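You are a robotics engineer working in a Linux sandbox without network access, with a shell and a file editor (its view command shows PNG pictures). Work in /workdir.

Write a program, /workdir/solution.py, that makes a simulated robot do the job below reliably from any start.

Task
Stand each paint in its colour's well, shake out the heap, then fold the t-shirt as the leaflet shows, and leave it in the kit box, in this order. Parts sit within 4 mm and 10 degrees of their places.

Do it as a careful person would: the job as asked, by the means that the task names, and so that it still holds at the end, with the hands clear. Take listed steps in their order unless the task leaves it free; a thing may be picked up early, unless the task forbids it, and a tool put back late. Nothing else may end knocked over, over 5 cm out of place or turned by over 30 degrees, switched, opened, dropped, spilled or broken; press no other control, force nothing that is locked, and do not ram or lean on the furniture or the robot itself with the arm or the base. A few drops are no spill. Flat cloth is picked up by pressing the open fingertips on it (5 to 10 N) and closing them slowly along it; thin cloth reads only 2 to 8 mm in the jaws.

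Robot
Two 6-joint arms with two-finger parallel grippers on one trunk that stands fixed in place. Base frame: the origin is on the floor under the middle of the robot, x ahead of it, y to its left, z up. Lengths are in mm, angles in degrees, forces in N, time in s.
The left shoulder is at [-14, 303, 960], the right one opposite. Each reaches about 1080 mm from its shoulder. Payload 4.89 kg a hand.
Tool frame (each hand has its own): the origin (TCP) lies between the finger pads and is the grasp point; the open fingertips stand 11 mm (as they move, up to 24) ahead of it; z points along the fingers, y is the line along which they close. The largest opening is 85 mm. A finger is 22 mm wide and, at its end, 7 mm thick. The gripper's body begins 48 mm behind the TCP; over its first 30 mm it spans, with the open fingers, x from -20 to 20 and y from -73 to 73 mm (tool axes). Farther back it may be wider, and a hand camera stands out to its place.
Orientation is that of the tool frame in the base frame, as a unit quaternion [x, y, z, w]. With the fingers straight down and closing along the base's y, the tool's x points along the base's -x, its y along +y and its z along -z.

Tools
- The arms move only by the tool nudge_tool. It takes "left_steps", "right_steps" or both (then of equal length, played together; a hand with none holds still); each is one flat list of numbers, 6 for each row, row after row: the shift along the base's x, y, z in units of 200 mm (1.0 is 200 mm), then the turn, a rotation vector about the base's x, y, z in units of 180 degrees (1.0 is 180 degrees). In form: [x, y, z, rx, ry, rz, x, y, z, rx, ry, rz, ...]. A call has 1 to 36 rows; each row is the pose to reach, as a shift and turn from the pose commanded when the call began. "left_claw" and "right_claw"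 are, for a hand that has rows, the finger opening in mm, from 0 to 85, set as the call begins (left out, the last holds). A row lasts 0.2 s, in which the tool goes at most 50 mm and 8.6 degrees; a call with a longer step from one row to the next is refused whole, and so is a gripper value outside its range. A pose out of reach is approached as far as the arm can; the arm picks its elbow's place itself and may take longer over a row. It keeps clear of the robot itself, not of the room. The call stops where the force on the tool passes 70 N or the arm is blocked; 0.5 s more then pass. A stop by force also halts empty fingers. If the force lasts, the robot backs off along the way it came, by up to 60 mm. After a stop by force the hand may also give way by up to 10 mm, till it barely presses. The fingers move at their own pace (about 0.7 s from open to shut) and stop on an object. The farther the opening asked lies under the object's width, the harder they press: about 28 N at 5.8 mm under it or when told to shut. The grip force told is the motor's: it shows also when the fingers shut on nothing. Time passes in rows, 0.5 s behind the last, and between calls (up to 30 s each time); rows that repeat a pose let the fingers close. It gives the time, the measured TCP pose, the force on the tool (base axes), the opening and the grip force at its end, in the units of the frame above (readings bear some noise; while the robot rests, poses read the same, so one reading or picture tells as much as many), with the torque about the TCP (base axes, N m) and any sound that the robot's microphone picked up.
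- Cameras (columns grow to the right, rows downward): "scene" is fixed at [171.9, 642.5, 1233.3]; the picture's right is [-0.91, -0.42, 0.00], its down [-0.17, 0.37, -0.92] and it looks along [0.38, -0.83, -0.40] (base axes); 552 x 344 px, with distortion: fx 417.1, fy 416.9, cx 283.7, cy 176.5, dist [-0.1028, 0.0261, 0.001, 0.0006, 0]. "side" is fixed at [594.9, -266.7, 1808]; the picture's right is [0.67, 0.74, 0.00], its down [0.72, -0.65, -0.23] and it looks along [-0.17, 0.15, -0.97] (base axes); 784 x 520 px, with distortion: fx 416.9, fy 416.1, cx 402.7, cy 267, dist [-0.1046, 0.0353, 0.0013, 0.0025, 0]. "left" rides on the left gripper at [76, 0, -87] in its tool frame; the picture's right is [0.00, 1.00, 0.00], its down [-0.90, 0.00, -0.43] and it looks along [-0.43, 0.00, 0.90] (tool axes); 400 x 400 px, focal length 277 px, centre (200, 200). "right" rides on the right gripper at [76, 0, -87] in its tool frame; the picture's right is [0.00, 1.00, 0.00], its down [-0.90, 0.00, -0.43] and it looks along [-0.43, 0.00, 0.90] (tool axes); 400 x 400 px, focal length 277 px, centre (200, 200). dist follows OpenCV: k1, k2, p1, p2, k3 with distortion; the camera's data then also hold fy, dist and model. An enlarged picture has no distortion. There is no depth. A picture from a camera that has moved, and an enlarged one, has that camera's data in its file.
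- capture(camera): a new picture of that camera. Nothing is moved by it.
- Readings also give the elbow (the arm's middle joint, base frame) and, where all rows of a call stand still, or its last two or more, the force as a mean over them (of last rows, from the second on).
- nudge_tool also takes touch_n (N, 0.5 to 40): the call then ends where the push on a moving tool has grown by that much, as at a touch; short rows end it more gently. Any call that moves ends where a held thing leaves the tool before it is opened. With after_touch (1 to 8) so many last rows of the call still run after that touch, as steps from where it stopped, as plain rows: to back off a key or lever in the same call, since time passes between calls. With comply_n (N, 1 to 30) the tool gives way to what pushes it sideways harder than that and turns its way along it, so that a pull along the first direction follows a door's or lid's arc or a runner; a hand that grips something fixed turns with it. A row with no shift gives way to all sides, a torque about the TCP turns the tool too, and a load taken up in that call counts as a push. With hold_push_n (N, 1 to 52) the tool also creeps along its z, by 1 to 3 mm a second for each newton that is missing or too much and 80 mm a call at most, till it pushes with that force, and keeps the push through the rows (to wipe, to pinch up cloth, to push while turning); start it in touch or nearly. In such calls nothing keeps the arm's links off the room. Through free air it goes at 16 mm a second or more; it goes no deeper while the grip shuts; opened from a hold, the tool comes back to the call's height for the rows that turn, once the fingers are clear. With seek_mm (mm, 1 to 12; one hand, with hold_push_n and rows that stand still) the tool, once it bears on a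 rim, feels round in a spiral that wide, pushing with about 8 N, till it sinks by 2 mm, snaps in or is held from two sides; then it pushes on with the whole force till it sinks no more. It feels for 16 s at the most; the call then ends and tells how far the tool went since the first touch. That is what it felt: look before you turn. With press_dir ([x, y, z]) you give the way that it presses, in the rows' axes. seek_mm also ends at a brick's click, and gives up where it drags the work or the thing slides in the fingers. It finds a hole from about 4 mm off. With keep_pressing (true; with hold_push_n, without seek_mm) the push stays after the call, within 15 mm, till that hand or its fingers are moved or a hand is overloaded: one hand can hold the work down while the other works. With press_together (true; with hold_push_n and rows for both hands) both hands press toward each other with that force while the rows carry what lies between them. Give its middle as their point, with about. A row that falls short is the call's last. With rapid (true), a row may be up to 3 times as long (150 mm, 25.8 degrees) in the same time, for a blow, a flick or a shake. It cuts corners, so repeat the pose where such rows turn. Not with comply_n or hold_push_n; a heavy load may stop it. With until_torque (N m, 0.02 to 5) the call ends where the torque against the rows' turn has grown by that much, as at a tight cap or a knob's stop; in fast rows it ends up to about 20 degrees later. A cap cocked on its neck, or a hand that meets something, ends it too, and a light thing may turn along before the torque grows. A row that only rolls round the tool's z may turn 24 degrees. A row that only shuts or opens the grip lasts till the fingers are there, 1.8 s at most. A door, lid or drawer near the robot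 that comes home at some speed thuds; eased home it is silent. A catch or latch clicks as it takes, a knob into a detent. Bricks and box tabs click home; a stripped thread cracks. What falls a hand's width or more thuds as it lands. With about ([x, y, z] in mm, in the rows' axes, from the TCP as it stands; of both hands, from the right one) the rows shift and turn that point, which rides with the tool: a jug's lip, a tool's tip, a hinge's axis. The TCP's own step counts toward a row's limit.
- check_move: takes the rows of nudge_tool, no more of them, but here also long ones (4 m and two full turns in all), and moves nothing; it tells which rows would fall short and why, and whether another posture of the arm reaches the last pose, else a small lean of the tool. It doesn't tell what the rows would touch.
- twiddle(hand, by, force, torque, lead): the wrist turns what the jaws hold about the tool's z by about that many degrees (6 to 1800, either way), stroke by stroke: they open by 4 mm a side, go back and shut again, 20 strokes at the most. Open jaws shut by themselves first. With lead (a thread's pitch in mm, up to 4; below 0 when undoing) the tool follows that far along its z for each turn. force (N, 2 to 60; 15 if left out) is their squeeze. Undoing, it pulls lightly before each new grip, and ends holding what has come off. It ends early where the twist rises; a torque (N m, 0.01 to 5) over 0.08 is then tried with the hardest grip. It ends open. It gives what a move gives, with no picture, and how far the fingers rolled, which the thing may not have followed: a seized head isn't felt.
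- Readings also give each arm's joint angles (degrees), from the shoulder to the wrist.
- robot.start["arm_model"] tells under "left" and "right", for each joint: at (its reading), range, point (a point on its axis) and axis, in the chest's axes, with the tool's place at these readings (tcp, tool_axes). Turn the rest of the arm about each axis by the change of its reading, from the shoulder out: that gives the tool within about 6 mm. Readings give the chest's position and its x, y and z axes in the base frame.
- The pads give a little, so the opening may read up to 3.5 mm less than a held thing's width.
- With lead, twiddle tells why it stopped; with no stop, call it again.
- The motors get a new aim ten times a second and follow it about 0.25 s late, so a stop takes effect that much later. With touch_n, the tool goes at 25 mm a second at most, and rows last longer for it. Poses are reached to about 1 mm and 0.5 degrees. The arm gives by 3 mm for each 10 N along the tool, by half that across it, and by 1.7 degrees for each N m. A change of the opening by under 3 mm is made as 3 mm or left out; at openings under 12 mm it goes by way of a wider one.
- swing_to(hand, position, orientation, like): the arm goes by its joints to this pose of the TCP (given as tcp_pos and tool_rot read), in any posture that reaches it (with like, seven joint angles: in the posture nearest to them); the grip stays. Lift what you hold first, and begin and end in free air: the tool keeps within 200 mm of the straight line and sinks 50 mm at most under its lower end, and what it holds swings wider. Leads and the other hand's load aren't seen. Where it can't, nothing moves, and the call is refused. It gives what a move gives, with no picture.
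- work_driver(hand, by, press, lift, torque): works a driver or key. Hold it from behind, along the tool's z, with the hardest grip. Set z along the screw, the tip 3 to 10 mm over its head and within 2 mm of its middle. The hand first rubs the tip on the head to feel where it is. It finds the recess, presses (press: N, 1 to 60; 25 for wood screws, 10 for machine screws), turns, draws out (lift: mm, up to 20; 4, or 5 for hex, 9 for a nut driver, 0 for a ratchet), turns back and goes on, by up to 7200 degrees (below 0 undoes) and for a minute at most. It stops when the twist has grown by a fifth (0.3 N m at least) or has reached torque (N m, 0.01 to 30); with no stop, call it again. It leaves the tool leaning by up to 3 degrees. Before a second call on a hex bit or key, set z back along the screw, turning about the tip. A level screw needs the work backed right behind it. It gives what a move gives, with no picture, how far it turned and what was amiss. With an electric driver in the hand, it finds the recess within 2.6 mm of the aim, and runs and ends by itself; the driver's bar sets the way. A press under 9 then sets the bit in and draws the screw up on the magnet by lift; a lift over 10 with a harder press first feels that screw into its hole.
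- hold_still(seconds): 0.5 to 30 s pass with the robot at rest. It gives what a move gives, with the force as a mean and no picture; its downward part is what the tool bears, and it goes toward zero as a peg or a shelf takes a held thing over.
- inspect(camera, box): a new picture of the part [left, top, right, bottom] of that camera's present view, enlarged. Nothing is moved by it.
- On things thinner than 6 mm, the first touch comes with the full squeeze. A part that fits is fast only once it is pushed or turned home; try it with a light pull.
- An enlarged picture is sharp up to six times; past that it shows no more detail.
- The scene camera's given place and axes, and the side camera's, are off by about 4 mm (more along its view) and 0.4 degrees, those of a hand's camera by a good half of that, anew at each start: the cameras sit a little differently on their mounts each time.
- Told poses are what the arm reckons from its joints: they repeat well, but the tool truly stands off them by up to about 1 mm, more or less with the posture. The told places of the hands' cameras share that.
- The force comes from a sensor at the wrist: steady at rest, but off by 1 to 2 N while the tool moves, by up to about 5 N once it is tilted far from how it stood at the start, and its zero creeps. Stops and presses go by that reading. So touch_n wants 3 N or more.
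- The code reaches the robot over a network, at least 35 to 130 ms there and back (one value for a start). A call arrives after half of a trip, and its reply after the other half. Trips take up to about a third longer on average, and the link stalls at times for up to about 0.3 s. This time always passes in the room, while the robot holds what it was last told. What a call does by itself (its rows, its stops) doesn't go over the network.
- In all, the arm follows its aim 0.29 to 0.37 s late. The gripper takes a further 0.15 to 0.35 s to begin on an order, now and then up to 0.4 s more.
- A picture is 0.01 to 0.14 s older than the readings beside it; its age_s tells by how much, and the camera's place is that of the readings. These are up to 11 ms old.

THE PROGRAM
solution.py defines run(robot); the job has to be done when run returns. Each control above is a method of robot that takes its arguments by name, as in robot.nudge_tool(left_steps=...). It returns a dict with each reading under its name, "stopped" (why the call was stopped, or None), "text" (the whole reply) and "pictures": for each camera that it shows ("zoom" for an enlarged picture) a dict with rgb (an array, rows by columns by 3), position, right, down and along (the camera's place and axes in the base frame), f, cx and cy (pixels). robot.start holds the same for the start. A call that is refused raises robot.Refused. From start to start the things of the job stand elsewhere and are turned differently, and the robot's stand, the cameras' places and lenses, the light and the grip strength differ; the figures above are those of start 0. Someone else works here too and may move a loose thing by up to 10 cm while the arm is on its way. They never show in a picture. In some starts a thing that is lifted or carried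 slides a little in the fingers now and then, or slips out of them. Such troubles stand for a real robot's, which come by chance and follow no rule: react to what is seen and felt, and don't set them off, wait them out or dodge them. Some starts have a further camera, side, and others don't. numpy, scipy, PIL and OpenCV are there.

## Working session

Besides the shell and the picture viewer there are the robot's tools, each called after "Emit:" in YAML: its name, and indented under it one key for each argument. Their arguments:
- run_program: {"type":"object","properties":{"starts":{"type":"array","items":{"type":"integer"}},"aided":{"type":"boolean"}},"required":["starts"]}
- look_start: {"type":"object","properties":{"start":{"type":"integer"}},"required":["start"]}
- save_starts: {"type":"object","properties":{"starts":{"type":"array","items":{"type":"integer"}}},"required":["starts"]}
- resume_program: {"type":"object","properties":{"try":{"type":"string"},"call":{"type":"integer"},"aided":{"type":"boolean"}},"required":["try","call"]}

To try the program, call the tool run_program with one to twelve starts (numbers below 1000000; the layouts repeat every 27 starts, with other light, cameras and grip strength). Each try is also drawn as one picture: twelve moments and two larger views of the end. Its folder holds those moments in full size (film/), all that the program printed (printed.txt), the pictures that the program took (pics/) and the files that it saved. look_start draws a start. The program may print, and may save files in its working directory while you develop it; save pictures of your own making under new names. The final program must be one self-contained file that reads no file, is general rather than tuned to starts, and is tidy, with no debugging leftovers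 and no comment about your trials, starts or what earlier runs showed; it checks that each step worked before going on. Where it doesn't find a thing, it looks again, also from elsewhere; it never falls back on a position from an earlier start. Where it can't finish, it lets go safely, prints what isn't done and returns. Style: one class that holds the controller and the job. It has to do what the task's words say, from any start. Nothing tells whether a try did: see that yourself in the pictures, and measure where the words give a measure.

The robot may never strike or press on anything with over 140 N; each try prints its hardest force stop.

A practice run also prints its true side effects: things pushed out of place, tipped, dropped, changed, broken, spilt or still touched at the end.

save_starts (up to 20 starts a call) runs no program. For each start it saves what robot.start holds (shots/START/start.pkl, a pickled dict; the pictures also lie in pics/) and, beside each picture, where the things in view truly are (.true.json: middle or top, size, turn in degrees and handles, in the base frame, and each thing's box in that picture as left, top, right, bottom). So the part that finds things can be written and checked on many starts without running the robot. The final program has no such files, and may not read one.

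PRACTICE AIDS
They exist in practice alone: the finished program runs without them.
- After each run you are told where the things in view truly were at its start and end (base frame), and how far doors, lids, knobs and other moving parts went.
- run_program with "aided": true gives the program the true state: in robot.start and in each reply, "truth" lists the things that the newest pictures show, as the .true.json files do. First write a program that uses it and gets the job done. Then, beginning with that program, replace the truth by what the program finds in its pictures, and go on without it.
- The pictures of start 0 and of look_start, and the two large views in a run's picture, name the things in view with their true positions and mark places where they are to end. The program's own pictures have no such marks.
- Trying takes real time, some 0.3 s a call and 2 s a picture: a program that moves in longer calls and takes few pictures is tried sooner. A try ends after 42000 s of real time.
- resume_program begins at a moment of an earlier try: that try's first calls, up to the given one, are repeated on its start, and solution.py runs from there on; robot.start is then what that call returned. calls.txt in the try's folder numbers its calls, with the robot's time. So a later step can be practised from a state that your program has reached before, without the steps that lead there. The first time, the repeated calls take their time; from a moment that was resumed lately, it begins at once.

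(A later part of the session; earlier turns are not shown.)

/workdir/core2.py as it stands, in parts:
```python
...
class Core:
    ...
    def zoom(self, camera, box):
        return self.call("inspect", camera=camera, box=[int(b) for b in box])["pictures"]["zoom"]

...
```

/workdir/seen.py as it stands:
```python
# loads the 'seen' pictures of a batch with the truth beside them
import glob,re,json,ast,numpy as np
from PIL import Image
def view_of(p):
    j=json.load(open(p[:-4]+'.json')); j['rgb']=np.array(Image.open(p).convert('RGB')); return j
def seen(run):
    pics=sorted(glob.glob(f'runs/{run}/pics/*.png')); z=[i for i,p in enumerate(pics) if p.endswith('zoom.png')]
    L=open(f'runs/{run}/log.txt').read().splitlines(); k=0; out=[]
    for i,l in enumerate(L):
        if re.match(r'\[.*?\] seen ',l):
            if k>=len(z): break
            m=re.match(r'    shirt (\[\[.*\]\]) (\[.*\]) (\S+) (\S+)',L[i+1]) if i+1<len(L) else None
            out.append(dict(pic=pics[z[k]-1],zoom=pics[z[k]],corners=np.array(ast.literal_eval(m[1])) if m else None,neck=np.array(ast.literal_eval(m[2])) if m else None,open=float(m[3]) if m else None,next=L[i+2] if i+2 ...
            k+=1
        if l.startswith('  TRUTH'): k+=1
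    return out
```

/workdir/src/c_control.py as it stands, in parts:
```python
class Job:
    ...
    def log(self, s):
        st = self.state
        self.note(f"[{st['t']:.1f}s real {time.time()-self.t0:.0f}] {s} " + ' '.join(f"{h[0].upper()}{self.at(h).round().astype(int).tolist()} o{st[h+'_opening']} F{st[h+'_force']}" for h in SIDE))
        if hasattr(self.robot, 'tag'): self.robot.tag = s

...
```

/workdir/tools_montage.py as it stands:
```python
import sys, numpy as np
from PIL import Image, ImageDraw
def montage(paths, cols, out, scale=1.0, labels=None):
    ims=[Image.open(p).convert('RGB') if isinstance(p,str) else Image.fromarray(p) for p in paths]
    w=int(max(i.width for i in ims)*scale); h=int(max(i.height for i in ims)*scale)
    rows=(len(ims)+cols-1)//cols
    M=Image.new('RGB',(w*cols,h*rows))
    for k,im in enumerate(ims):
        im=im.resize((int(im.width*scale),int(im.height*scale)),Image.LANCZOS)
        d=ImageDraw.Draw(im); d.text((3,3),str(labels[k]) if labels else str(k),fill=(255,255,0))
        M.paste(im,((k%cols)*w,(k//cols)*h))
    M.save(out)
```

Emit:
run_program:
  starts: [108,110,111,114,116,121,122,124,125,126,129,131]
  aided: true

```text
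start 108: the program ran to its end; ended at 370 s after 180 calls; force stops 0; side effects: none; picture: runs/014_start108/film.png
truly, at the start (base frame, mm): kit box middle [421.0, -195.0, 757.0], turned 64.0 degrees; red fabric paint middle [460.0, -141.0, 766.0], turned 64.0 degrees; orange fabric paint middle [468.0, -291.0, 766.0], turned 64.0 degrees; green fabric paint middle [430.0, -199.0, 766.0], turned 64.0 degrees; blue fabric paint middle [530.0, -172.0, 766.0], turned 64.0 degrees; purple fabric paint middle [399.0, -255.0, 766.0], turned 64.0 degrees; black fabric paint middle [503.0, -232.0, 766.0], turned 64.0 degrees; kit box inside top [443.0, -206.0, 745.0], turned 64.0 degrees; yellow t-shirt middle [874.0, -281.0, 772.0], its own corners (two of the hem, then the upper outer ends) [[794.0, -280.0, 741.0], [867.0, -277.0, 741.0], [917.0, -382.0, 741.0], [823.0, -200.0, 741.0]], the middle of its top edge [956.0, -308.0, 745.0], 20% lying open; stamping kit leaflet middle [788.0, 123.0, 873.0], turned -87.0 degrees
truly, at the end (base frame, mm): kit box middle [420.0, 428.0, 757.0], turned -90.0 degrees; red fabric paint middle [561.0, 532.0, 766.0], turned -98.0 degrees; orange fabric paint middle [561.0, 491.0, 766.0], turned -100.0 degrees; green fabric paint middle [562.0, 450.0, 766.0], turned -102.0 degrees; blue fabric paint middle [562.0, 408.0, 766.0], turned -92.0 degrees; purple fabric paint middle [561.0, 368.0, 766.0], turned -97.0 degrees; black fabric paint middle [561.0, 326.0, 766.0], turned -99.0 degrees; kit box inside top [395.0, 428.0, 745.0], turned -90.0 degrees; yellow t-shirt middle [300.0, -156.0, 759.0], its own corners (two of the hem, then the upper outer ends) [[350.0, -181.0, 748.0], [304.0, -281.0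, 764.0], [266.0, -88.0, 754.0], [402.0, -76.0, 753.0]], the middle of its top edge [382.0, -72.0, 746.0], 29% lying open
EXC

start 110: the program ran to its end; ended at 452 s after 249 calls; force stops 0; side effects: none; picture: runs/014_start110/film.png
truly, at the start (base frame, mm): kit box middle [521.0, 36.0, 757.0], turned 68.0 degrees; red fabric paint middle [556.0, 93.0, 766.0], turned 68.0 degrees; orange fabric paint middle [575.0, -56.0, 766.0], turned 68.0 degrees; green fabric paint middle [530.0, 32.0, 766.0], turned 68.0 degrees; blue fabric paint middle [628.0, 67.0, 766.0], turned 68.0 degrees; purple fabric paint middle [503.0, -26.0, 766.0], turned 68.0 degrees; black fabric paint middle [605.0, 5.0, 766.0], turned 68.0 degrees; kit box inside top [544.0, 27.0, 745.0], turned 68.0 degrees; yellow t-shirt middle [873.0, 46.0, 772.0], its own corners (two of the hem, then the upper outer ends) [[799.0, 18.0, 741.0], [866.0, 47.0, 741.0], [949.0, -34.0, 741.0], [798.0, 103.0, 741.0]], the middle of its top edge [960.0, 49.0, 745.0], 20% lying open; stamping kit leaflet middle [855.0, 342.0, 873.0], turned -91.0 degrees
truly, at the end (base frame, mm): kit box middle [520.0, 562.0, 757.0], turned -90.0 degrees; red fabric paint middle [661.0, 666.0, 766.0], turned -97.0 degrees; orange fabric paint middle [662.0, 625.0, 766.0], turned -98.0 degrees; green fabric paint middle [661.0, 584.0, 766.0], turned -96.0 degrees; blue fabric paint middle [662.0, 543.0, 766.0], turned -92.0 degrees; purple fabric paint middle [661.0, 502.0, 766.0], turned -98.0 degrees; black fabric paint middle [661.0, 460.0, 766.0], turned -104.0 degrees; kit box inside top [495.0, 562.0, 745.0], turned -90.0 degrees; yellow t-shirt middle [504.0, 107.0, 748.0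], its own corners (two of the hem, then the upper outer ends) [[732.0, 115.0, 759.0], [720.0, 97.0, 755.0], [392.0, 104.0, 783.0], [405.0, 96.0, 760.0]], the middle of its top edge [310.0, 118.0, 742.0], 45% lying open; stamping kit leaflet middle [855.0, 342.0, 873.0], turned -91.0 degrees
EXC

start 111: the program ran to its end; ended at 377 s after 206 calls; force stops 0; side effects: none; picture: runs/014_start111/film.png
truly, at the start (base frame, mm): kit box middle [600.0, -18.0, 757.0], turned 1.0 degrees; red fabric paint middle [666.0, -29.0, 766.0], turned 1.0 degrees; orange fabric paint middle [535.0, -103.0, 766.0], turned 1.0 degrees; green fabric paint middle [600.0, -28.0, 766.0], turned 1.0 degrees; blue fabric paint middle [669.0, -105.0, 766.0], turned 1.0 degrees; purple fabric paint middle [536.0, -25.0, 766.0], turned 1.0 degrees; black fabric paint middle [603.0, -108.0, 766.0], turned 1.0 degrees; kit box inside top [600.0, -43.0, 745.0], turned 1.0 degrees; yellow t-shirt middle [955.0, -121.0, 772.0], its own corners (two of the hem, then the upper outer ends) [[876.0, -111.0, 741.0], [949.0, -117.0, 741.0], [984.0, -228.0, 741.0], [915.0, -35.0, 741.0]], the middle of its top edge [1033.0, -160.0, 745.0], 20% lying open; stamping kit leaflet middle [880.0, 286.0, 873.0], turned -84.0 degrees
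truly, at the end (base frame, mm): kit box middle [509.0, 416.0, 757.0], turned -90.0 degrees; red fabric paint middle [650.0, 520.0, 766.0], turned -92.0 degrees; orange fabric paint middle [650.0, 480.0, 766.0], turned -93.0 degrees; green fabric paint middle [650.0, 439.0, 766.0], turned -91.0 degrees; blue fabric paint middle [650.0, 397.0, 766.0], turned -90.0 degrees; purple fabric paint middle [651.0, 356.0, 766.0], turned -91.0 degrees; black fabric paint middle [650.0, 315.0, 766.0], turned -93.0 degrees; kit box inside top [484.0, 416.0, 745.0], turned -90.0 degrees; yellow t-shirt middle [524.0, -34.0, 744.0], its own corners (two of the hem, then the upper outer ends) [[749.0, 127.0, 742.0], [741.0, -182.0, 750.0], [442.0, -215.0, 741.0], [428.0, 141.0, 741.0]], the middle of its top edge [324.0, -36.0, 742.0], 95% lying open; stamping kit leaflet middle [880.0, 286.0, 873.0], turned -84.0 degrees
EXC

start 114: the program ran to its end; ended at 400 s after 219 calls; force stops 0; side effects: none; picture: runs/014_start114/film.png
truly, at the start (base frame, mm): kit box middle [454.0, -55.0, 757.0], turned -175.0 degrees; red fabric paint middle [387.0, -49.0, 766.0], turned -175.0 degrees; orange fabric paint middle [513.0, 34.0, 766.0], turned -175.0 degrees; green fabric paint middle [453.0, -45.0, 766.0], turned -175.0 degrees; blue fabric paint middle [379.0, 27.0, 766.0], turned -175.0 degrees; purple fabric paint middle [517.0, -44.0, 766.0], turned -175.0 degrees; black fabric paint middle [445.0, 34.0, 766.0], turned -175.0 degrees; kit box inside top [452.0, -30.0, 745.0], turned -175.0 degrees; yellow t-shirt middle [879.0, -109.0, 772.0], its own corners (two of the hem, then the upper outer ends) [[805.0, -138.0, 741.0], [871.0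, -108.0, 741.0], [956.0, -188.0, 741.0], [803.0, -53.0, 741.0]], the middle of its top edge [966.0, -105.0, 745.0], 20% lying open; stamping kit leaflet middle [836.0, 192.0, 873.0], turned -104.0 degrees
truly, at the end (base frame, mm): kit box middle [470.0, 412.0, 757.0], turned -90.0 degrees; orange fabric paint middle [611.0, 474.0, 766.0], turned -91.0 degrees; green fabric paint middle [611.0, 433.0, 766.0], turned -90.0 degrees; blue fabric paint middle [611.0, 393.0, 766.0], turned -88.0 degrees; purple fabric paint middle [610.0, 351.0, 766.0], turned -88.0 degrees; black fabric paint middle [611.0, 310.0, 766.0], turned -89.0 degrees; kit box inside top [445.0, 412.0, 745.0], turned -90.0 degrees; yellow t-shirt middle [343.0, -93.0, 752.0], its own corners (two of the hem, then the upper outer ends) [[534.0, -66.0, 743.0], [404.0, -237.0, 742.0], [402.0, -211.0, 752.0], [272.0, 149.0, 741.0]], the middle of its top edge [240.0, -112.0, 742.0], 47% lying open
EXC

start 116: the program ran to its end; ended at 418 s after 233 calls; force stops 0; side effects: none; picture: runs/014_start116/film.png
truly, at the start (base frame, mm): kit box middle [429.0, 59.0, 757.0], turned -90.0 degrees; red fabric paint middle [418.0, -7.0, 766.0], turned -90.0 degrees; orange fabric paint middle [345.0, 124.0, 766.0], turned -90.0 degrees; green fabric paint middle [419.0, 59.0, 766.0], turned -90.0 degrees; blue fabric paint middle [342.0, -10.0, 766.0], turned -90.0 degrees; purple fabric paint middle [423.0, 123.0, 766.0], turned -90.0 degrees; black fabric paint middle [339.0, 56.0, 766.0], turned -90.0 degrees; kit box inside top [404.0, 59.0, 745.0], turned -90.0 degrees; yellow t-shirt middle [862.0, 17.0, 772.0], its own corners (two of the hem, then the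 upper outer ends) [[787.0, -9.0, 741.0], [855.0, 18.0, 741.0], [936.0, -65.0, 741.0], [789.0, 76.0, 741.0]], the middle of its top edge [949.0, 17.0, 745.0], 21% lying open; stamping kit leaflet middle [826.0, 462.0, 873.0], turned -94.0 degrees
truly, at the end (base frame, mm): kit box middle [431.0, 64.0, 757.0], turned -90.0 degrees; red fabric paint middle [572.0, 166.0, 766.0], turned -88.0 degrees; orange fabric paint middle [571.0, 126.0, 766.0], turned -89.0 degrees; green fabric paint middle [571.0, 84.0, 766.0], turned -89.0 degrees; blue fabric paint middle [571.0, 44.0, 766.0], turned -91.0 degrees; purple fabric paint middle [572.0, 3.0, 766.0], turned -90.0 degrees; black fabric paint middle [572.0, -39.0, 766.0], turned -91.0 degrees; kit box inside top [406.0, 64.0, 745.0], turned -90.0 degrees; yellow t-shirt middle [361.0, 62.0, 763.0], its own corners (two of the hem, then the upper outer ends) [[461.0, 98.0, 750.0], [448.0, 36.0, 750.0], [375.0, 98.0, 754.0], [389.0, 68.0, 763.0]], the middle of its top edge [468.0, 70.0, 747.0], 22% lying open; stamping kit leaflet middle [826.0, 462.0, 873.0], turned -94.0 degrees

start 121: the program ran to its end; ended at 363 s after 207 calls; force stops 1, the hardest at 70 N; side effects: none; picture: runs/014_start121/film.png
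truly, at the start (base frame, mm): kit box middle [469.0, 41.0, 757.0], turned -84.0 degrees; red fabric paint middle [464.0, -26.0, 766.0], turned -84.0 degrees; orange fabric paint middle [379.0, 98.0, 766.0], turned -84.0 degrees; green fabric paint middle [459.0, 40.0, 766.0], turned -84.0 degrees; blue fabric paint middle [388.0, -36.0, 766.0], turned -84.0 degrees; purple fabric paint middle [457.0, 104.0, 766.0], turned -84.0 degrees; black fabric paint middle [380.0, 30.0, 766.0], turned -84.0 degrees; kit box inside top [444.0, 38.0, 745.0], turned -84.0 degrees; yellow t-shirt middle [832.0, -72.0, 772.0], its own corners (two of the hem, then the upper outer ends) [[753.0, -80.0, 741.0], [825.0, -68.0, 741.0], [886.0, -168.0, 741.0], [773.0, 2.0, 741.0]], the middle of its top edge [916.0, -90.0, 745.0], 21% lying open; stamping kit leaflet middle [806.0, 245.0, 873.0], turned -88.0 degrees
truly, at the end (base frame, mm): kit box middle [430.0, 460.0, 757.0], turned -90.0 degrees; red fabric paint middle [572.0, 564.0, 766.0], turned -94.0 degrees; orange fabric paint middle [571.0, 523.0, 766.0], turned -93.0 degrees; green fabric paint middle [571.0, 482.0, 766.0], turned -93.0 degrees; blue fabric paint middle [571.0, 441.0, 766.0], turned -91.0 degrees; purple fabric paint middle [571.0, 400.0, 766.0], turned -92.0 degrees; black fabric paint middle [571.0, 358.0, 766.0], turned -90.0 degrees; kit box inside top [405.0, 460.0, 745.0], turned -90.0 degrees; yellow t-shirt middle [440.0, 9.0, 744.0], its own corners (two of the hem, then the upper outer ends) [[661.0, 176.0, 746.0], [666.0, -140.0, 743.0], [337.0, -219.0, 744.0], [318.0, 224.0, 748.0]], the middle of its top edge [242.0, 5.0, 742.0], 96% lying open; stamping kit leaflet middle [806.0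, 245.0, 873.0], turned -88.0 degrees
EXC

start 122: the program ran to its end; ended at 361 s after 208 calls; force stops 0; side effects: none; picture: runs/014_start122/film.png
truly, at the start (base frame, mm): kit box middle [543.0, 123.0, 757.0], turned 156.0 degrees; red fabric paint middle [488.0, 161.0, 766.0], turned 156.0 degrees; orange fabric paint middle [638.0, 172.0, 766.0], turned 156.0 degrees; green fabric paint middle [547.0, 132.0, 766.0], turned 156.0 degrees; blue fabric paint middle [517.0, 231.0, 766.0], turned 156.0 degrees; purple fabric paint middle [604.0, 102.0, 766.0], turned 156.0 degrees; black fabric paint middle [578.0, 206.0, 766.0], turned 156.0 degrees; kit box inside top [553.0, 146.0, 745.0], turned 156.0 degrees; yellow t-shirt middle [891.0, -125.0, 772.0], its own corners (two of the hem, then the upper outer ends) [[813.0, -137.0, 741.0], [884.0, -122.0, 741.0], [949.0, -219.0, 741.0], [829.0, -54.0, 741.0]], the middle of its top edge [977.0, -140.0, 745.0], 20% lying open; stamping kit leaflet middle [858.0, 215.0, 873.0], turned -86.0 degrees
truly, at the end (base frame, mm): kit box middle [471.0, 461.0, 757.0], turned -90.0 degrees; red fabric paint middle [612.0, 565.0, 766.0], turned -84.0 degrees; orange fabric paint middle [612.0, 524.0, 766.0], turned -86.0 degrees; green fabric paint middle [611.0, 483.0, 766.0], turned -89.0 degrees; blue fabric paint middle [612.0, 442.0, 766.0], turned -87.0 degrees; purple fabric paint middle [611.0, 401.0, 766.0], turned -87.0 degrees; black fabric paint middle [611.0, 360.0, 766.0], turned -85.0 degrees; kit box inside top [446.0, 461.0, 745.0], turned -90.0 degrees; yellow t-shirt middle [493.0, 13.0, 744.0], its own corners (two of the hem, then the upper outer ends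) [[716.0, 180.0, 742.0], [718.0, -137.0, 750.0], [413.0, -184.0, 749.0], [387.0, 171.0, 741.0]], the middle of its top edge [294.0, 8.0, 742.0], 95% lying open; stamping kit leaflet middle [858.0, 215.0, 873.0], turned -86.0 degrees
EXC

start 124: the program ran to its end; ended at 390 s after 208 calls; force stops 0; side effects: none; picture: runs/014_start124/film.png
truly, at the start (base frame, mm): kit box middle [480.0, 78.0, 757.0], turned 67.0 degrees; red fabric paint middle [517.0, 134.0, 766.0], turned 67.0 degrees; orange fabric paint middle [531.0, -16.0, 766.0], turned 67.0 degrees; green fabric paint middle [489.0, 74.0, 766.0], turned 67.0 degrees; blue fabric paint middle [588.0, 106.0, 766.0], turned 67.0 degrees; purple fabric paint middle [460.0, 17.0, 766.0], turned 67.0 degrees; black fabric paint middle [564.0, 45.0, 766.0], turned 67.0 degrees; kit box inside top [503.0, 68.0, 745.0], turned 67.0 degrees; yellow t-shirt middle [856.0, -27.0, 772.0], its own corners (two of the hem, then the upper outer ends) [[777.0, -23.0, 741.0], [850.0, -23.0, 741.0], [894.0, -131.0, 741.0], [810.0, 55.0, 741.0]], the middle of its top edge [937.0, -59.0, 745.0], 21% lying open; stamping kit leaflet middle [808.0, 371.0, 873.0], turned -93.0 degrees
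truly, at the end (base frame, mm): kit box middle [491.0, 523.0, 757.0], turned -90.0 degrees; red fabric paint middle [632.0, 627.0, 766.0], turned -98.0 degrees; orange fabric paint middle [632.0, 585.0, 766.0], turned -94.0 degrees; green fabric paint middle [632.0, 544.0, 766.0], turned -99.0 degrees; blue fabric paint middle [633.0, 503.0, 766.0], turned -92.0 degrees; purple fabric paint middle [632.0, 462.0, 766.0], turned -97.0 degrees; black fabric paint middle [631.0, 421.0, 766.0], turned -99.0 degrees; kit box inside top [466.0, 523.0, 745.0], turned -90.0 degrees; yellow t-shirt middle [431.0, 67.0, 744.0], its own corners (two of the hem, then the upper outer ends) [[656.0, 229.0, 742.0], [649.0, -79.0, 753.0], [324.0, -161.0, 756.0], [321.0, 220.0, 741.0]], the middle of its top edge [230.0, 75.0, 742.0], 95% lying open
EXC

start 125: the program ran to its end; ended at 397 s after 212 calls; force stops 0; side effects: none; picture: runs/014_start125/film.png
truly, at the start (base frame, mm): kit box middle [543.0, 24.0, 757.0], turned 147.0 degrees; red fabric paint middle [494.0, 70.0, 766.0], turned 147.0 degrees; orange fabric paint middle [644.0, 59.0, 766.0], turned 147.0 degrees; green fabric paint middle [548.0, 32.0, 766.0], turned 147.0 degrees; blue fabric paint middle [533.0, 135.0, 766.0], turned 147.0 degrees; purple fabric paint middle [600.0, -6.0, 766.0], turned 147.0 degrees; black fabric paint middle [590.0, 101.0, 766.0], turned 147.0 degrees; kit box inside top [557.0, 45.0, 745.0], turned 147.0 degrees; yellow t-shirt middle [917.0, -102.0, 772.0], its own corners (two of the hem, then the upper outer ends) [[839.0, -114.0, 741.0], [910.0, -99.0, 741.0], [975.0, -196.0, 741.0], [856.0, -31.0, 741.0]], the middle of its top edge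 [1003.0, -118.0, 745.0], 21% lying open; stamping kit leaflet middle [855.0, 250.0, 873.0], turned -90.0 degrees
truly, at the end (base frame, mm): kit box middle [470.0, 415.0, 757.0], turned -90.0 degrees; red fabric paint middle [611.0, 520.0, 766.0], turned -84.0 degrees; orange fabric paint middle [611.0, 479.0, 766.0], turned -87.0 degrees; green fabric paint middle [611.0, 438.0, 766.0], turned -89.0 degrees; blue fabric paint middle [611.0, 397.0, 766.0], turned -88.0 degrees; purple fabric paint middle [611.0, 354.0, 766.0], turned -91.0 degrees; black fabric paint middle [611.0, 313.0, 766.0], turned -92.0 degrees; kit box inside top [445.0, 415.0, 745.0], turned -90.0 degrees; yellow t-shirt middle [484.0, -31.0, 744.0], its own corners (two of the hem, then the upper outer ends) [[710.0, 129.0, 742.0], [705.0, -184.0, 749.0], [397.0, -226.0, 741.0], [406.0, 162.0, 741.0]], the middle of its top edge [283.0, -33.0, 743.0], 96% lying open; stamping kit leaflet middle [855.0, 250.0, 873.0], turned -90.0 degrees
EXC

start 126: the program ran to its end; ended at 479 s after 257 calls; force stops 0; side effects: none; picture: runs/014_start126/film.png
truly, at the start (base frame, mm): kit box middle [461.0, 93.0, 757.0], turned 38.0 degrees; red fabric paint middle [521.0, 124.0, 766.0], turned 38.0 degrees; orange fabric paint middle [460.0, -14.0, 766.0], turned 38.0 degrees; green fabric paint middle [467.0, 85.0, 766.0], turned 38.0 degrees; blue fabric paint middle [569.0, 65.0, 766.0], turned 38.0 degrees; purple fabric paint middle [414.0, 49.0, 766.0], turned 38.0 degrees; black fabric paint middle [518.0, 23.0, 766.0], turned 38.0 degrees; kit box inside top [476.0, 73.0, 745.0], turned 38.0 degrees; yellow t-shirt middle [933.0, 34.0, 772.0],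 its own corners (two of the hem, then the upper outer ends) [[854.0, 31.0, 741.0], [926.0, 38.0, 741.0], [981.0, -65.0, 741.0], [879.0, 112.0, 741.0]], the middle of its top edge [1017.0, 11.0, 745.0], 21% lying open; stamping kit leaflet middle [803.0, 419.0, 873.0], turned -85.0 degrees
truly, at the end (base frame, mm): kit box middle [461.0, 91.0, 757.0], turned 37.0 degrees; red fabric paint middle [293.0, 141.0, 766.0], turned 31.0 degrees; orange fabric paint middle [325.0, 166.0, 766.0], turned 35.0 degrees; green fabric paint middle [358.0, 191.0, 766.0], turned 34.0 degrees; blue fabric paint middle [391.0, 215.0, 766.0], turned 36.0 degrees; purple fabric paint middle [424.0, 241.0, 766.0], turned 39.0 degrees; black fabric paint middle [457.0, 266.0, 766.0], turned 42.0 degrees; kit box inside top [476.0, 71.0, 745.0], turned 37.0 degrees; yellow t-shirt middle [493.0, 46.0, 760.0], its own corners (two of the hem, then the upper outer ends) [[404.0, 92.0, 750.0], [503.0, 147.0, 748.0], [460.0, 66.0, 753.0], [491.0, 88.0, 756.0]], the middle of its top edge [437.0, 147.0, 747.0], 27% lying open; stamping kit leaflet middle [803.0, 419.0, 873.0], turned -85.0 degrees

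start 129: the program ran to its end; ended at 369 s after 206 calls; force stops 1, the hardest at 70 N; side effects: none; picture: runs/014_start129/film.png
truly, at the start (base frame, mm): kit box middle [448.0, 16.0, 757.0], turned 145.0 degrees; red fabric paint middle [401.0, 63.0, 766.0], turned 145.0 degrees; orange fabric paint middle [550.0, 47.0, 766.0], turned 145.0 degrees; green fabric paint middle [454.0, 24.0, 766.0], turned 145.0 degrees; blue fabric paint middle [442.0, 127.0, 766.0], turned 145.0 degrees; purple fabric paint middle [504.0, -16.0, 766.0], turned 145.0 degrees; black fabric paint middle [498.0, 91.0, 766.0], turned 145.0 degrees; kit box inside top [462.0, 36.0, 745.0], turned 145.0 degrees; yellow t-shirt middle [879.0, -52.0, 772.0], its own corners (two of the hem, then the upper outer ends) [[799.0, -51.0, 741.0], [872.0, -48.0, 741.0], [922.0, -153.0, 741.0], [829.0, 28.0, 741.0]], the middle of its top edge [961.0, -80.0, 745.0], 20% lying open; stamping kit leaflet middle [843.0, 312.0, 873.0], turned -88.0 degrees
truly, at the end (base frame, mm): kit box middle [470.0, 457.0, 757.0], turned -90.0 degrees; red fabric paint middle [610.0, 561.0, 766.0], turned -86.0 degrees; orange fabric paint middle [611.0, 520.0, 766.0], turned -87.0 degrees; green fabric paint middle [611.0, 479.0, 766.0], turned -91.0 degrees; blue fabric paint middle [611.0, 437.0, 766.0], turned -88.0 degrees; purple fabric paint middle [611.0, 396.0, 766.0], turned -89.0 degrees; black fabric paint middle [611.0, 354.0, 766.0], turned -93.0 degrees; kit box inside top [445.0, 457.0, 745.0], turned -90.0 degrees; yellow t-shirt middle [491.0, 19.0, 744.0], its own corners (two of the hem, then the upper outer ends) [[707.0, 173.0, 742.0], [699.0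, -134.0, 751.0], [417.0, -190.0, 747.0], [386.0, 261.0, 741.0]], the middle of its top edge [289.0, 23.0, 742.0], 94% lying open; stamping kit leaflet middle [843.0, 312.0, 873.0], turned -88.0 degrees
EXC

start 131: the program ran to its end; ended at 364 s after 212 calls; force stops 0; side effects: none; picture: runs/014_start131/film.png
truly, at the start (base frame, mm): kit box middle [550.0, 143.0, 757.0], turned -132.0 degrees; red fabric paint middle [497.0, 102.0, 766.0], turned -132.0 degrees; orange fabric paint middle [531.0, 248.0, 766.0], turned -132.0 degrees; green fabric paint middle [543.0, 150.0, 766.0], turned -132.0 degrees; blue fabric paint middle [439.0, 151.0, 766.0], turned -132.0 degrees; purple fabric paint middle [588.0, 195.0, 766.0], turned -132.0 degrees; black fabric paint middle [482.0, 201.0, 766.0], turned -132.0 degrees; kit box inside top [531.0, 160.0, 745.0], turned -132.0 degrees; yellow t-shirt middle [948.0, 6.0, 772.0], its own corners (two of the hem, then the upper outer ends) [[869.0, 9.0, 741.0], [942.0, 10.0, 741.0], [987.0, -97.0, 741.0], [901.0, 87.0, 745.0]], the middle of its top edge [1029.0, -25.0, 745.0], 21% lying open
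truly, at the end (base frame, mm): kit box middle [520.0, 501.0, 757.0], turned -90.0 degrees; red fabric paint middle [661.0, 604.0, 766.0], turned -90.0 degrees; orange fabric paint middle [662.0, 563.0, 766.0], turned -93.0 degrees; green fabric paint middle [661.0, 523.0, 766.0], turned -93.0 degrees; blue fabric paint middle [661.0, 482.0, 766.0], turned -90.0 degrees; purple fabric paint middle [661.0, 440.0, 766.0], turned -91.0 degrees; black fabric paint middle [661.0, 399.0, 766.0], turned -91.0 degrees; kit box inside top [495.0, 501.0, 745.0], turned -90.0 degrees; yellow t-shirt middle [527.0, 57.0, 744.0], its own corners (two of the hem, then the upper outer ends) [[751.0, 216.0, 749.0], [749.0, -92.0, 755.0], [420.0, -180.0, 749.0], [426.0, 228.0, 741.0]], the middle of its top edge [326.0, 59.0, 742.0], 97% lying open
EXC
```

```bash
cd /workdir && cat > sm.sh <<'EOF'
#!/bin/bash
# compact summary of a batch: sm.sh 014
for d in runs/$1_start*; do echo "== ${d#*start} $(grep -E 'real' $d/log.txt | tail -n 1 | cut -d']' -f1)"; grep -E "HEMLAY|  top |  hem |MISS|BAD|in box|  packet|limit|blocked|taut|on the floor|Error|\.Miss|TUG" $d/log.txt | sed -e 's/ L\[.*//' -e 's/  hem \(\[[^]]*\]\|None\) \[\([^]]*\)\] print \([0-9]*\) area \([0-9]*\)[0-9][0-9][0-9]/h(\2 p\3 a\4)/' -e 's/ p0 / /' -e 's/  expect /x:/' -e 's/\[\([0-9.]*\)s real \([0-9]*\)\]/@\2/' -e 's/@[0-9]* taut/T/' -e 's/stopped: stopped in row//' -e 's/the force on the tool passed its//' -e 's/sleeves//' -e 's/HEMLAY//' | cut -c1-64 | tr '\n' '|' | tr -s ' '; echo; done
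EOF
chmod +x sm.sh; ./sm.sh 014
```

```text
== 108 [367.3s real 6155
h(inf a33)|@1144 MISS the t-shirt slipped or caught|h(16.2 a43)|@3067 MISS the fingers do not get hold of the t-shirt|h(15.8 a43)|h(inf p376 a39)|T 472|@4891 MISS the t-shirt slipped or caught|h(inf a30)| if time.time() - self.t0 > self.limit: raise TimeoutError|TimeoutError|
== 110 [445.0s real 6336
@498 MISS the black paint or its well is not where it was|@521 MISS the black paint or its well is not where it was|@546 MISS the black paint or its well is not where it was|@568 MISS the black paint or its well is not where it was|h(inf p64 a34)|h(inf a47)|T 472|h(1.8 a108)| top 111 [246. 249.]| W2|h(2.1 a146)| top -3 [201. 234.]| WV|h(1.6 a147)| top 2 [240. 226.]| W1F|h(1.1 a147)| top -3 [215. 224.]|@6336 MISS the fingers do not get hold of the t-shirt|<run_path>.Miss: the fingers do not get hold of the t-shirt|
== 111 [374.2s real 6067
h(inf a34)|h(inf p240 a48)|T 515|h(13.1 p7128 a100)|T 485|h(1.4 a107)| top 115 [238. 256.]| W1F|h(1.3 a144)| top 1 [204. 242.]| WP|h(1.4 a142)| top 4 [205. 229.]| W2| if time.time() - self.t0 > self.limit: raise TimeoutError|TimeoutError|
== 114 [397.9s real 5957
@167 MISS the green paint slipped out of the fingers|@216 MISS the green paint slipped out of the fingers|@472 MISS the blue paint slipped out of the fingers|@576 MISS the black paint slipped out of the fingers|h(inf p24 a32)|h(inf a48)|T 509|h(13.4 p7172 a104)|T 516|@3319 MISS the t-shirt slipped or caught|h(inf a31)|h(10.5 a39)|T 372| if time.time() - self.t0 > self.limit: raise TimeoutError|TimeoutError|
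== 116 [414.6s real 6475
h(inf p56 a34)|h(inf a42)|T 470|h(1.8 a104)| top 117 [248. 246.]| WP|h(1.4 a139)| top 4 [189. 202.]| WQ|h(1.2 a146)| top 6 [242. 242.]| packet [313. 108. -13.] 209 [175. 213.]| in box 176 210 fill 0.88 print 6032 [ -88. -165.] [88. 45.]|
== 121 [360.4s real 5976
h(inf a33)|h(inf p744 a47)| 2 (right hand): limit at 70 N (the readings are from after t|T 498|h(13.2 p7388 a103)|T 486|h(3.2 a103)| top 119 [235. 258.]| WV|h(1.9 a140)| top 8 [186. 242.]| W1|h(1.7 a138)| top 5 [193. 197.]| W2F| if time.time() - self.t0 > self.limit: raise TimeoutError|TimeoutError|
== 122 [358.4s real 6104
h(inf a32)|h(10.6 a54)|T 514|h(13.7 p7580 a98)|T 447|h(1.3 a106)| top 113 [233. 236.]| WS|h(1.1 a140)| top 8 [201. 216.]| W1F|h(1.2 a143)| top 2 [203. 222.]| WV| if time.time() - self.t0 > self.limit: raise TimeoutError|TimeoutError|
== 124 [390.0s real 5975
h(inf a32)|h(inf a45)|T 514|h(13.6 p6524 a94)|T 489|h(1.2 p4 a103)| top 124 [240. 247.]| WQ|h(1.7 a145)| top 0 [203. 239.]| W2|h(0.8 a144)| top 0 [191. 241.]| WP|h(1.1 a144)| top 0 [196. 239.]| if min() < 215: raise TimeoutError #dev|TimeoutError|
== 125 [394.5s real 6237
h(inf a33)|h(11.8 a50)|T 515|h(13.3 p7164 a101)|T 478|h(1.8 a109)| top 104 [232. 241.]| W0|h(0.9 a139)| top 2 [185. 201.]| WS|h(1.0 a143)| top 2 [188. 243.]| W2F| if time.time() - self.t0 > self.limit: raise TimeoutError|TimeoutError|
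== 126 [475.6s real 7201
h(inf a30)|h(inf a44)|T 467|h(2.6 a96)| top 139 [242. 244.]| W1|h(3.3 a138)| top 6 [186. 209.]| WP|h(2.3 a137)| top 10 [199. 207.]| W1F|h(2.6 a140)| top 6 [226. 218.]| packet [261. 101. -0.] 208 [214. 175.]| in box 186 225 fill 0.88 print 7504 [ -90. -163.] [92. 71.]|
== 129 [366.6s real 6019
h(inf a34)|h(9.0 a49)| 1 (right hand): limit at 70 N (the readings are from after t|T 504|h(12.5 p6936 a97)|T 494|h(1.7 a102)| top 122 [237. 251.]| W2|h(1.2 a137)| top 8 [195. 186.]| W1F|h(1.4 a144)| top 9 [211. 240.]| WQ| if time.time() - self.t0 > self.limit: raise TimeoutError|TimeoutError|
== 131 [363.9s real 5935
h(inf a34)|h(inf a44)|T 515|h(13.8 p7796 a99)|T 482|h(1.3 a106)| top 114 [238. 257.]| W1F|h(1.1 a143)| top -2 [202. 208.]| WV|h(1.1 a145)| top -4 [199. 243.]| W2|h(1.1 a145)| top 0 [205. 241.]| if min() < 215: raise TimeoutError #dev|TimeoutError|
```

```bash
cd /workdir && python - <<'EOF'
from seen import *
from tools_montage import montage
ps=[];ls=[]
for s in (110,111,116,121,124,125,126,129,131):
    for e in seen(f'014_start{s}'):
        if e['open'] and e['open']>0.85 and e['next'].startswith('  hem'):
            ps.append(np.array(Image.open(e['zoom']).convert('RGB').crop((0,20,400,260)))); ls.append(f"{s} {e['zoom'][-12:-9]} {e['open']}")
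montage(ps,5,'view/m.png',scale=0.65,labels=ls)
EOF
```

```text
(no output)
```

View /workdir/view/m.png

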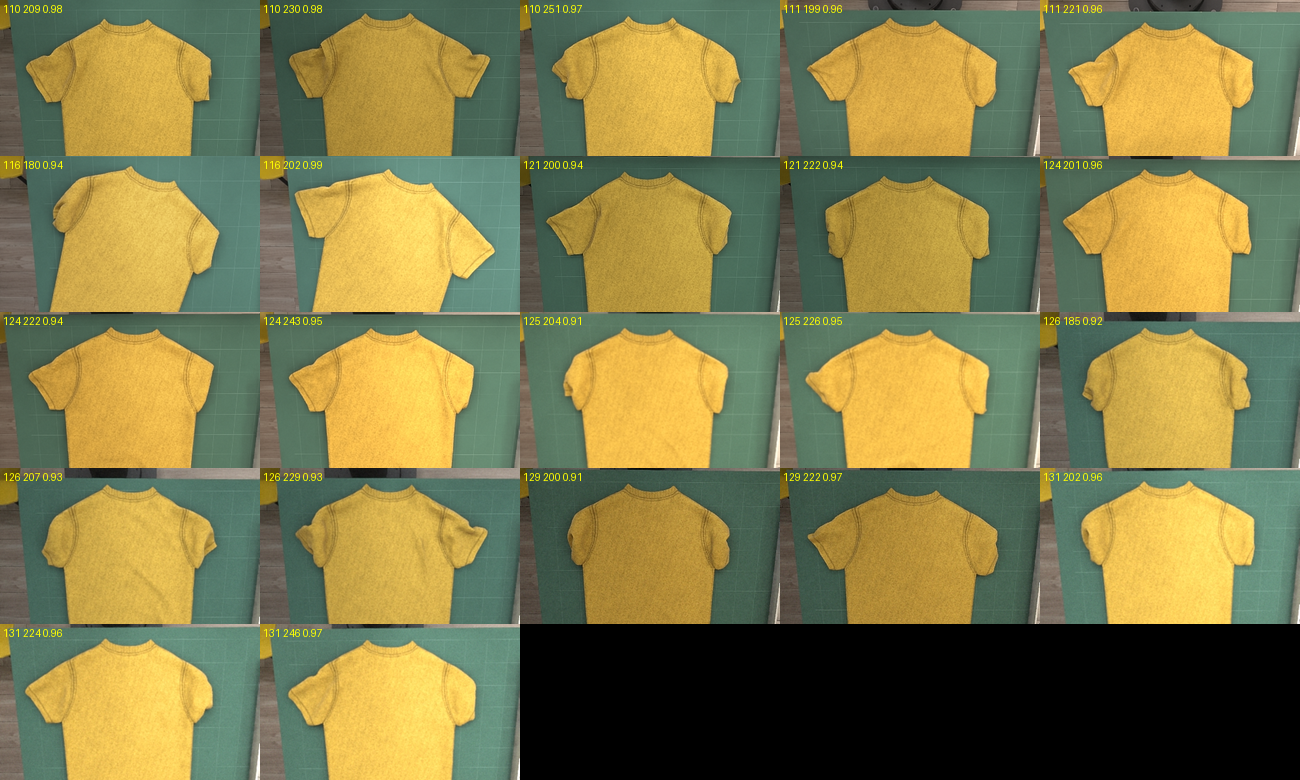

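```bash
cd /workdir && cat > f.sh <<'EOF'
#!/bin/bash
# f.sh RUN from to n
awk -v a=$2 -v b=$3 'match($0,/real [0-9]+\]/){t=substr($0,RSTART+5,RLENGTH-6)+0} t>=a&&t<=b' runs/$1/log.txt | grep -v "    shirt" | sed -e 's/s real /\//' -e 's/, /,/g' -e 's/; the commanded.*//' | cut -c1-${5:-170} | head -$4; echo
EOF
chmod +x f.sh; ./f.sh 014_start108 600 4900 34; ./f.sh 014_start110 470 600 6;  ./f.sh 014_start110 5600 6400 16
```

```text
[181.4/601] pressed [3.1] L[579,480,1120,6,0,0] o85.2 F[-0.6,0.0,0.3] R[921,-379,765,84,0,0] o34.8 F[-0.4,1.3,3.1]
[187.3/904] pinched L[580,480,1120,6,0,0] o85.2 F[-0.3,-0.2,0.4] R[921,-379,771,84,0,0] o6.3 F[-0.6,0.4,-0.8]
  stopped: stopped in row 5 (right hand): the held thing left the tool
[196.6/1111] shaken L[579,480,1120,6,0,0] o85.2 F[-0.3,0.0,0.2] R[531,185,1378,84,22,28] o0.0 F[1.3,0.8,-0.2]
[201.7/1144] MISS the t-shirt slipped or caught L[579,480,1120,6,0,0] o85.2 F[-0.2,0.0,-0.1] R[275,-262,775,85,-13,-9] o0.0 F[-0.4,0.8,0.4]
[208.6/1160] seen L[456,-30,1258,0,-12,0] o85.2 F[0.2,-0.2,0.1] R[580,-480,1120,-7,0,0] o44.1 F[0.3,0.4,0.0]
  hem [194. 222.  -6.] [16.2] print 0 area 43420
[214.6/1244] pressed [7.  3.2] L[587,325,767,-83,0,0] o57.6 F[-0.9,-0.1,7.0] R[574,32,765,122,0,0] o32.1 F[-0.4,0.5,3.0]
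[215.5/1284] pressed [5.5 2.7] L[587,325,767,-83,0,0] o58.5 F[-0.1,-0.4,5.5] R[574,32,765,122,0,0] o32.1 F[-0.1,0.5,2.5]
[216.4/1314] pressed [5.5 2.9] L[587,325,767,-83,0,0] o57.9 F[-0.1,-0.4,5.5] R[574,32,765,122,0,0] o32.1 F[0.0,0.5,2.7]
[217.3/1335] pressed [5.7 4.5] L[587,325,768,-83,0,0] o56.7 F[-0.3,-0.7,5.7] R[574,32,765,122,0,0] o32.1 F[-0.4,0.4,4.3]
[224.7/1739] pinched L[586,324,777,-83,0,0] o39.3 F[-2.7,-0.7,6.9] R[574,32,772,122,0,0] o4.8 F[-0.3,0.4,0.1]
[232.8/2111] pressed [10.9] L[588,325,765,-83,0,0] o61.2 F[2.2,1.7,10.9] R[574,32,772,122,0,0] o4.8 F[-0.4,0.0,0.0]
[233.6/2147] pressed [7.9] L[587,324,766,-83,0,0] o59.7 F[1.5,1.8,7.9] R[574,32,772,122,0,0] o4.8 F[-0.4,0.1,0.0]
[234.5/2173] pressed [6.5] L[587,324,766,-83,0,0] o58.8 F[0.5,1.6,6.5] R[574,32,772,122,0,0] o4.8 F[-0.2,0.0,0.0]
[235.4/2232] pressed [5.6] L[587,324,767,-83,0,0] o57.3 F[-0.2,1.3,5.6] R[574,32,772,122,0,0] o4.8 F[-0.1,0.1,0.2]
[242.8/2868] pinched L[586,324,776,-83,0,0] o41.1 F[-2.7,-0.2,7.0] R[573,32,772,122,0,0] o4.8 F[-0.1,0.1,0.0]
[249.6/3067] MISS the fingers do not get hold of the t-shirt L[587,324,777,-83,0,0] o56.7 F[-0.2,-0.1,4.6] R[574,32,772,122,0,0] o4.8 F[-0.3,0.2,0.0]
[269.8/3549] seen L[456,-30,1259,0,-12,0] o85.2 F[0.2,-0.5,-0.6] R[579,-479,1120,-7,0,0] o44.1 F[-0.1,1.0,0.1]
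  hem [202. 260. -12.] [15.8] print 0 area 43636
[275.1/3601] pressed [8.8] L[507,282,767,-70,0,0] o34.8 F[-0.8,-0.1,9.1] R[579,-480,1120,-7,0,0] o44.1 F[0.1,0.8,-0.8]
[276.0/3627] pressed [4.7] L[507,282,767,-70,0,0] o34.8 F[-0.5,-0.2,5.0] R[579,-480,1120,-7,0,0] o44.1 F[0.2,0.9,-0.9]
[281.9/3798] pinched L[507,282,773,-70,0,0] o3.6 F[0.2,-0.1,-0.3] R[580,-480,1120,-7,0,0] o44.1 F[0.0,1.0,-0.9]
[289.8/3944] shaken L[529,-240,1397,-69,28,-39] o3.6 F[-0.7,-0.6,1.6] R[580,-480,1120,-7,0,0] o44.1 F[0.4,1.2,1.0]
[294.7/4115] laid L[272,202,776,-69,-6,5] o3.6 F[0.2,-1.0,0.3] R[580,-480,1120,-7,0,0] o44.1 F[-0.2,0.5,0.1]
[299.6/4177] seen L[456,-30,1259,0,-12,0] o84.9 F[0.3,-0.4,-0.3] R[579,-480,1120,-7,0,0] o44.1 F[0.0,0.8,-0.3]
  hem [0. 0. 0.] [inf] print 376 area 39068
[304.4/4202] pressed [ 9.6 11.7] L[294,209,768,-101,3,14] o32.1 F[-0.9,0.4,9.6] R[392,-106,768,97,0,0] o32.7 F[-1.3,-0.1,11.9]
[305.3/4223] pressed [1.9 6. ] L[294,209,768,-101,3,14] o31.5 F[0.4,-0.2,1.9] R[392,-106,768,97,0,0] o32.1 F[-0.2,0.7,6.2]
[306.2/4242] pressed [3.3 5.8] L[294,209,768,-101,3,14] o31.5 F[0.2,0.2,3.3] R[392,-106,768,97,0,0] o32.1 F[-0.1,0.7,6.0]
[307.1/4262] pressed [3.8 4.3] L[294,209,768,-101,3,14] o31.5 F[0.2,0.4,3.8] R[392,-106,768,97,0,0] o32.1 F[-0.3,0.9,4.5]
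[312.9/4489] pinched L[294,209,774,-101,3,14] o4.5 F[0.6,-0.7,-0.9] R[391,-106,775,97,0,0] o2.1 F[0.0,0.8,-0.6]
  stopped: stopped in row 29 (left hand): the held thing left the tool
[322.2/4875] taut 472 L[460,213,1204,-90,0,0] o0.0 F[-0.1,-0.7,0.0] R[460,-274,1204,90,0,0] o2.1 F[0.4,0.3,-0.8]

[147.8/480] box [520.2  31.8  68.4] loose {'black': [-106.0,-145.0]} L[523,-30,1048,-112,4,11] o85.2 F[-0.5,0.5,-0.3] R[581,-480,1120,-7,0,0] o85.2 F[-0.6,0.0,0.3]
[153.0/498] MISS the black paint or its well is not where it was L[588,-190,890,-111,0,0] o44.4 F[-0.8,0.2,0.2] R[580,-480,1120,-7,0,0] o85.2 F[-0.5,0.0,0.1]
[154.9/505] box [520.   31.9  68.5] loose {'black': [-106.0,-144.0]} L[523,-30,1050,-112,4,11] o85.2 F[-0.6,-0.2,-0.2] R[581,-479,1120,-6,0,0] o85.2 F[-0.1,-0.2,0.0]
[159.8/521] MISS the black paint or its well is not where it was L[587,-190,890,-112,0,0] o43.9 F[-1.0,0.2,-0.1] R[580,-479,1120,-7,0,0] o85.2 F[-0.4,-0.2,0.0]
[162.5/531] box [519.9  31.7  68.5] loose {'black': [-107.0,-144.0]} L[523,-29,1050,-111,4,11] o85.2 F[-0.2,-0.2,-0.1] R[580,-479,1120,-6,0,0] o85.2 F[-0.4,0.3,0.1]
[167.6/546] MISS the black paint or its well is not where it was L[587,-192,891,-111,0,0] o43.9 F[-0.6,0.3,0.3] R[580,-479,1120,-7,0,0] o85.2 F[-0.5,0.2,-0.1]

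[411.9/5614] pressed [7.4 6.6] L[441,-83,766,22,0,0] o30.0 F[-1.3,1.0,7.1] R[704,-33,766,1,0,0] o28.3 F[-0.8,-0.6,6.5]
[417.9/5923] pinched L[441,-82,771,22,0,0] o4.0 F[-0.6,0.1,-0.7] R[704,-33,771,1,0,0] o2.4 F[0.0,0.0,-0.3]
[421.1/6031] laid L[409,131,779,-19,0,-1] o4.0 F[0.6,-0.6,0.4] R[701,81,778,2,0,0] o2.4 F[-0.8,-0.5,0.3]
[426.4/6099] seen L[526,111,1259,0,-12,0] o85.2 F[-0.6,0.3,-0.7] R[580,-480,1121,-7,0,0] o28.3 F[0.2,0.9,-0.4]
  edge [-79,-75,-72,-71,-71,-73,-74,-75]
  expect width 170.74 OK
  strip [298. 105.   2.] 431.35113417154554
  plan 32 {'left': (array([714.,177.,765.,-88.,  1.,-20.]),array([332.,174.,783.,-88., -8.,-14.])),'right': (array([717., 55.,763., 92., -0.,  0.]),array([333., 44.,784.,
[433.2/6133] pressed [2.4 8.4] L[714,176,768,-89,1,-20] o36.0 F[0.1,-0.8,1.6] R[718,55,768,91,0,0] o36.8 F[-1.4,0.0,8.0]
[434.2/6157] pressed [4.5 6.9] L[714,176,768,-89,1,-20] o36.0 F[0.2,-1.0,3.7] R[718,55,768,91,0,0] o36.4 F[-0.5,0.8,6.5]
[435.2/6175] pressed [5.2 6.8] L[714,176,768,-88,1,-20] o36.0 F[0.0,-1.3,4.4] R[718,55,768,91,0,0] o36.4 F[-0.6,0.8,6.4]
[437.2/6215] pinched L[713,177,773,-88,1,-20] o3.1 F[-0.4,-0.4,-1.0] R[718,54,773,91,0,0] o0.0 F[-0.6,0.2,0.2]
[440.6/6272] pressed [5.7] L[713,177,774,-88,1,-20] o3.1 F[-0.2,-0.3,-0.9] R[718,55,768,91,0,0] o43.9 F[0.2,-1.2,5.3]
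[442.8/6306] pinched L[713,177,774,-88,1,-20] o3.1 F[-0.2,-0.2,-1.2] R[716,55,772,91,0,0] o0.0 F[0.0,0.3,0.4]
[445.0/6336] MISS the fingers do not get hold of the t-shirt L[713,177,774,-88,1,-20] o3.1 F[-0.3,-0.2,-1.3] R[716,55,773,92,0,0] o52.4 F[-0.1,0.3,-0.3]
Traceback (most recent call last):
```

```bash
cd /workdir && python - <<'EOF'
from seen import *
from tools_montage import montage
ps=[];ls=[]
for s,a in ((108,0),(110,-3),(114,-4),(116,-5),(126,-5)):
    z=sorted(glob.glob(f'runs/014_start{s}/pics/*zoom.png'))[a:]
    ps+=z; ls+=[f"{s} {p.split('/')[-1][:3]}" for p in z]
montage(ps,6,'view/m.png',scale=0.52,labels=ls)
EOF
```

```text
(no output)
```

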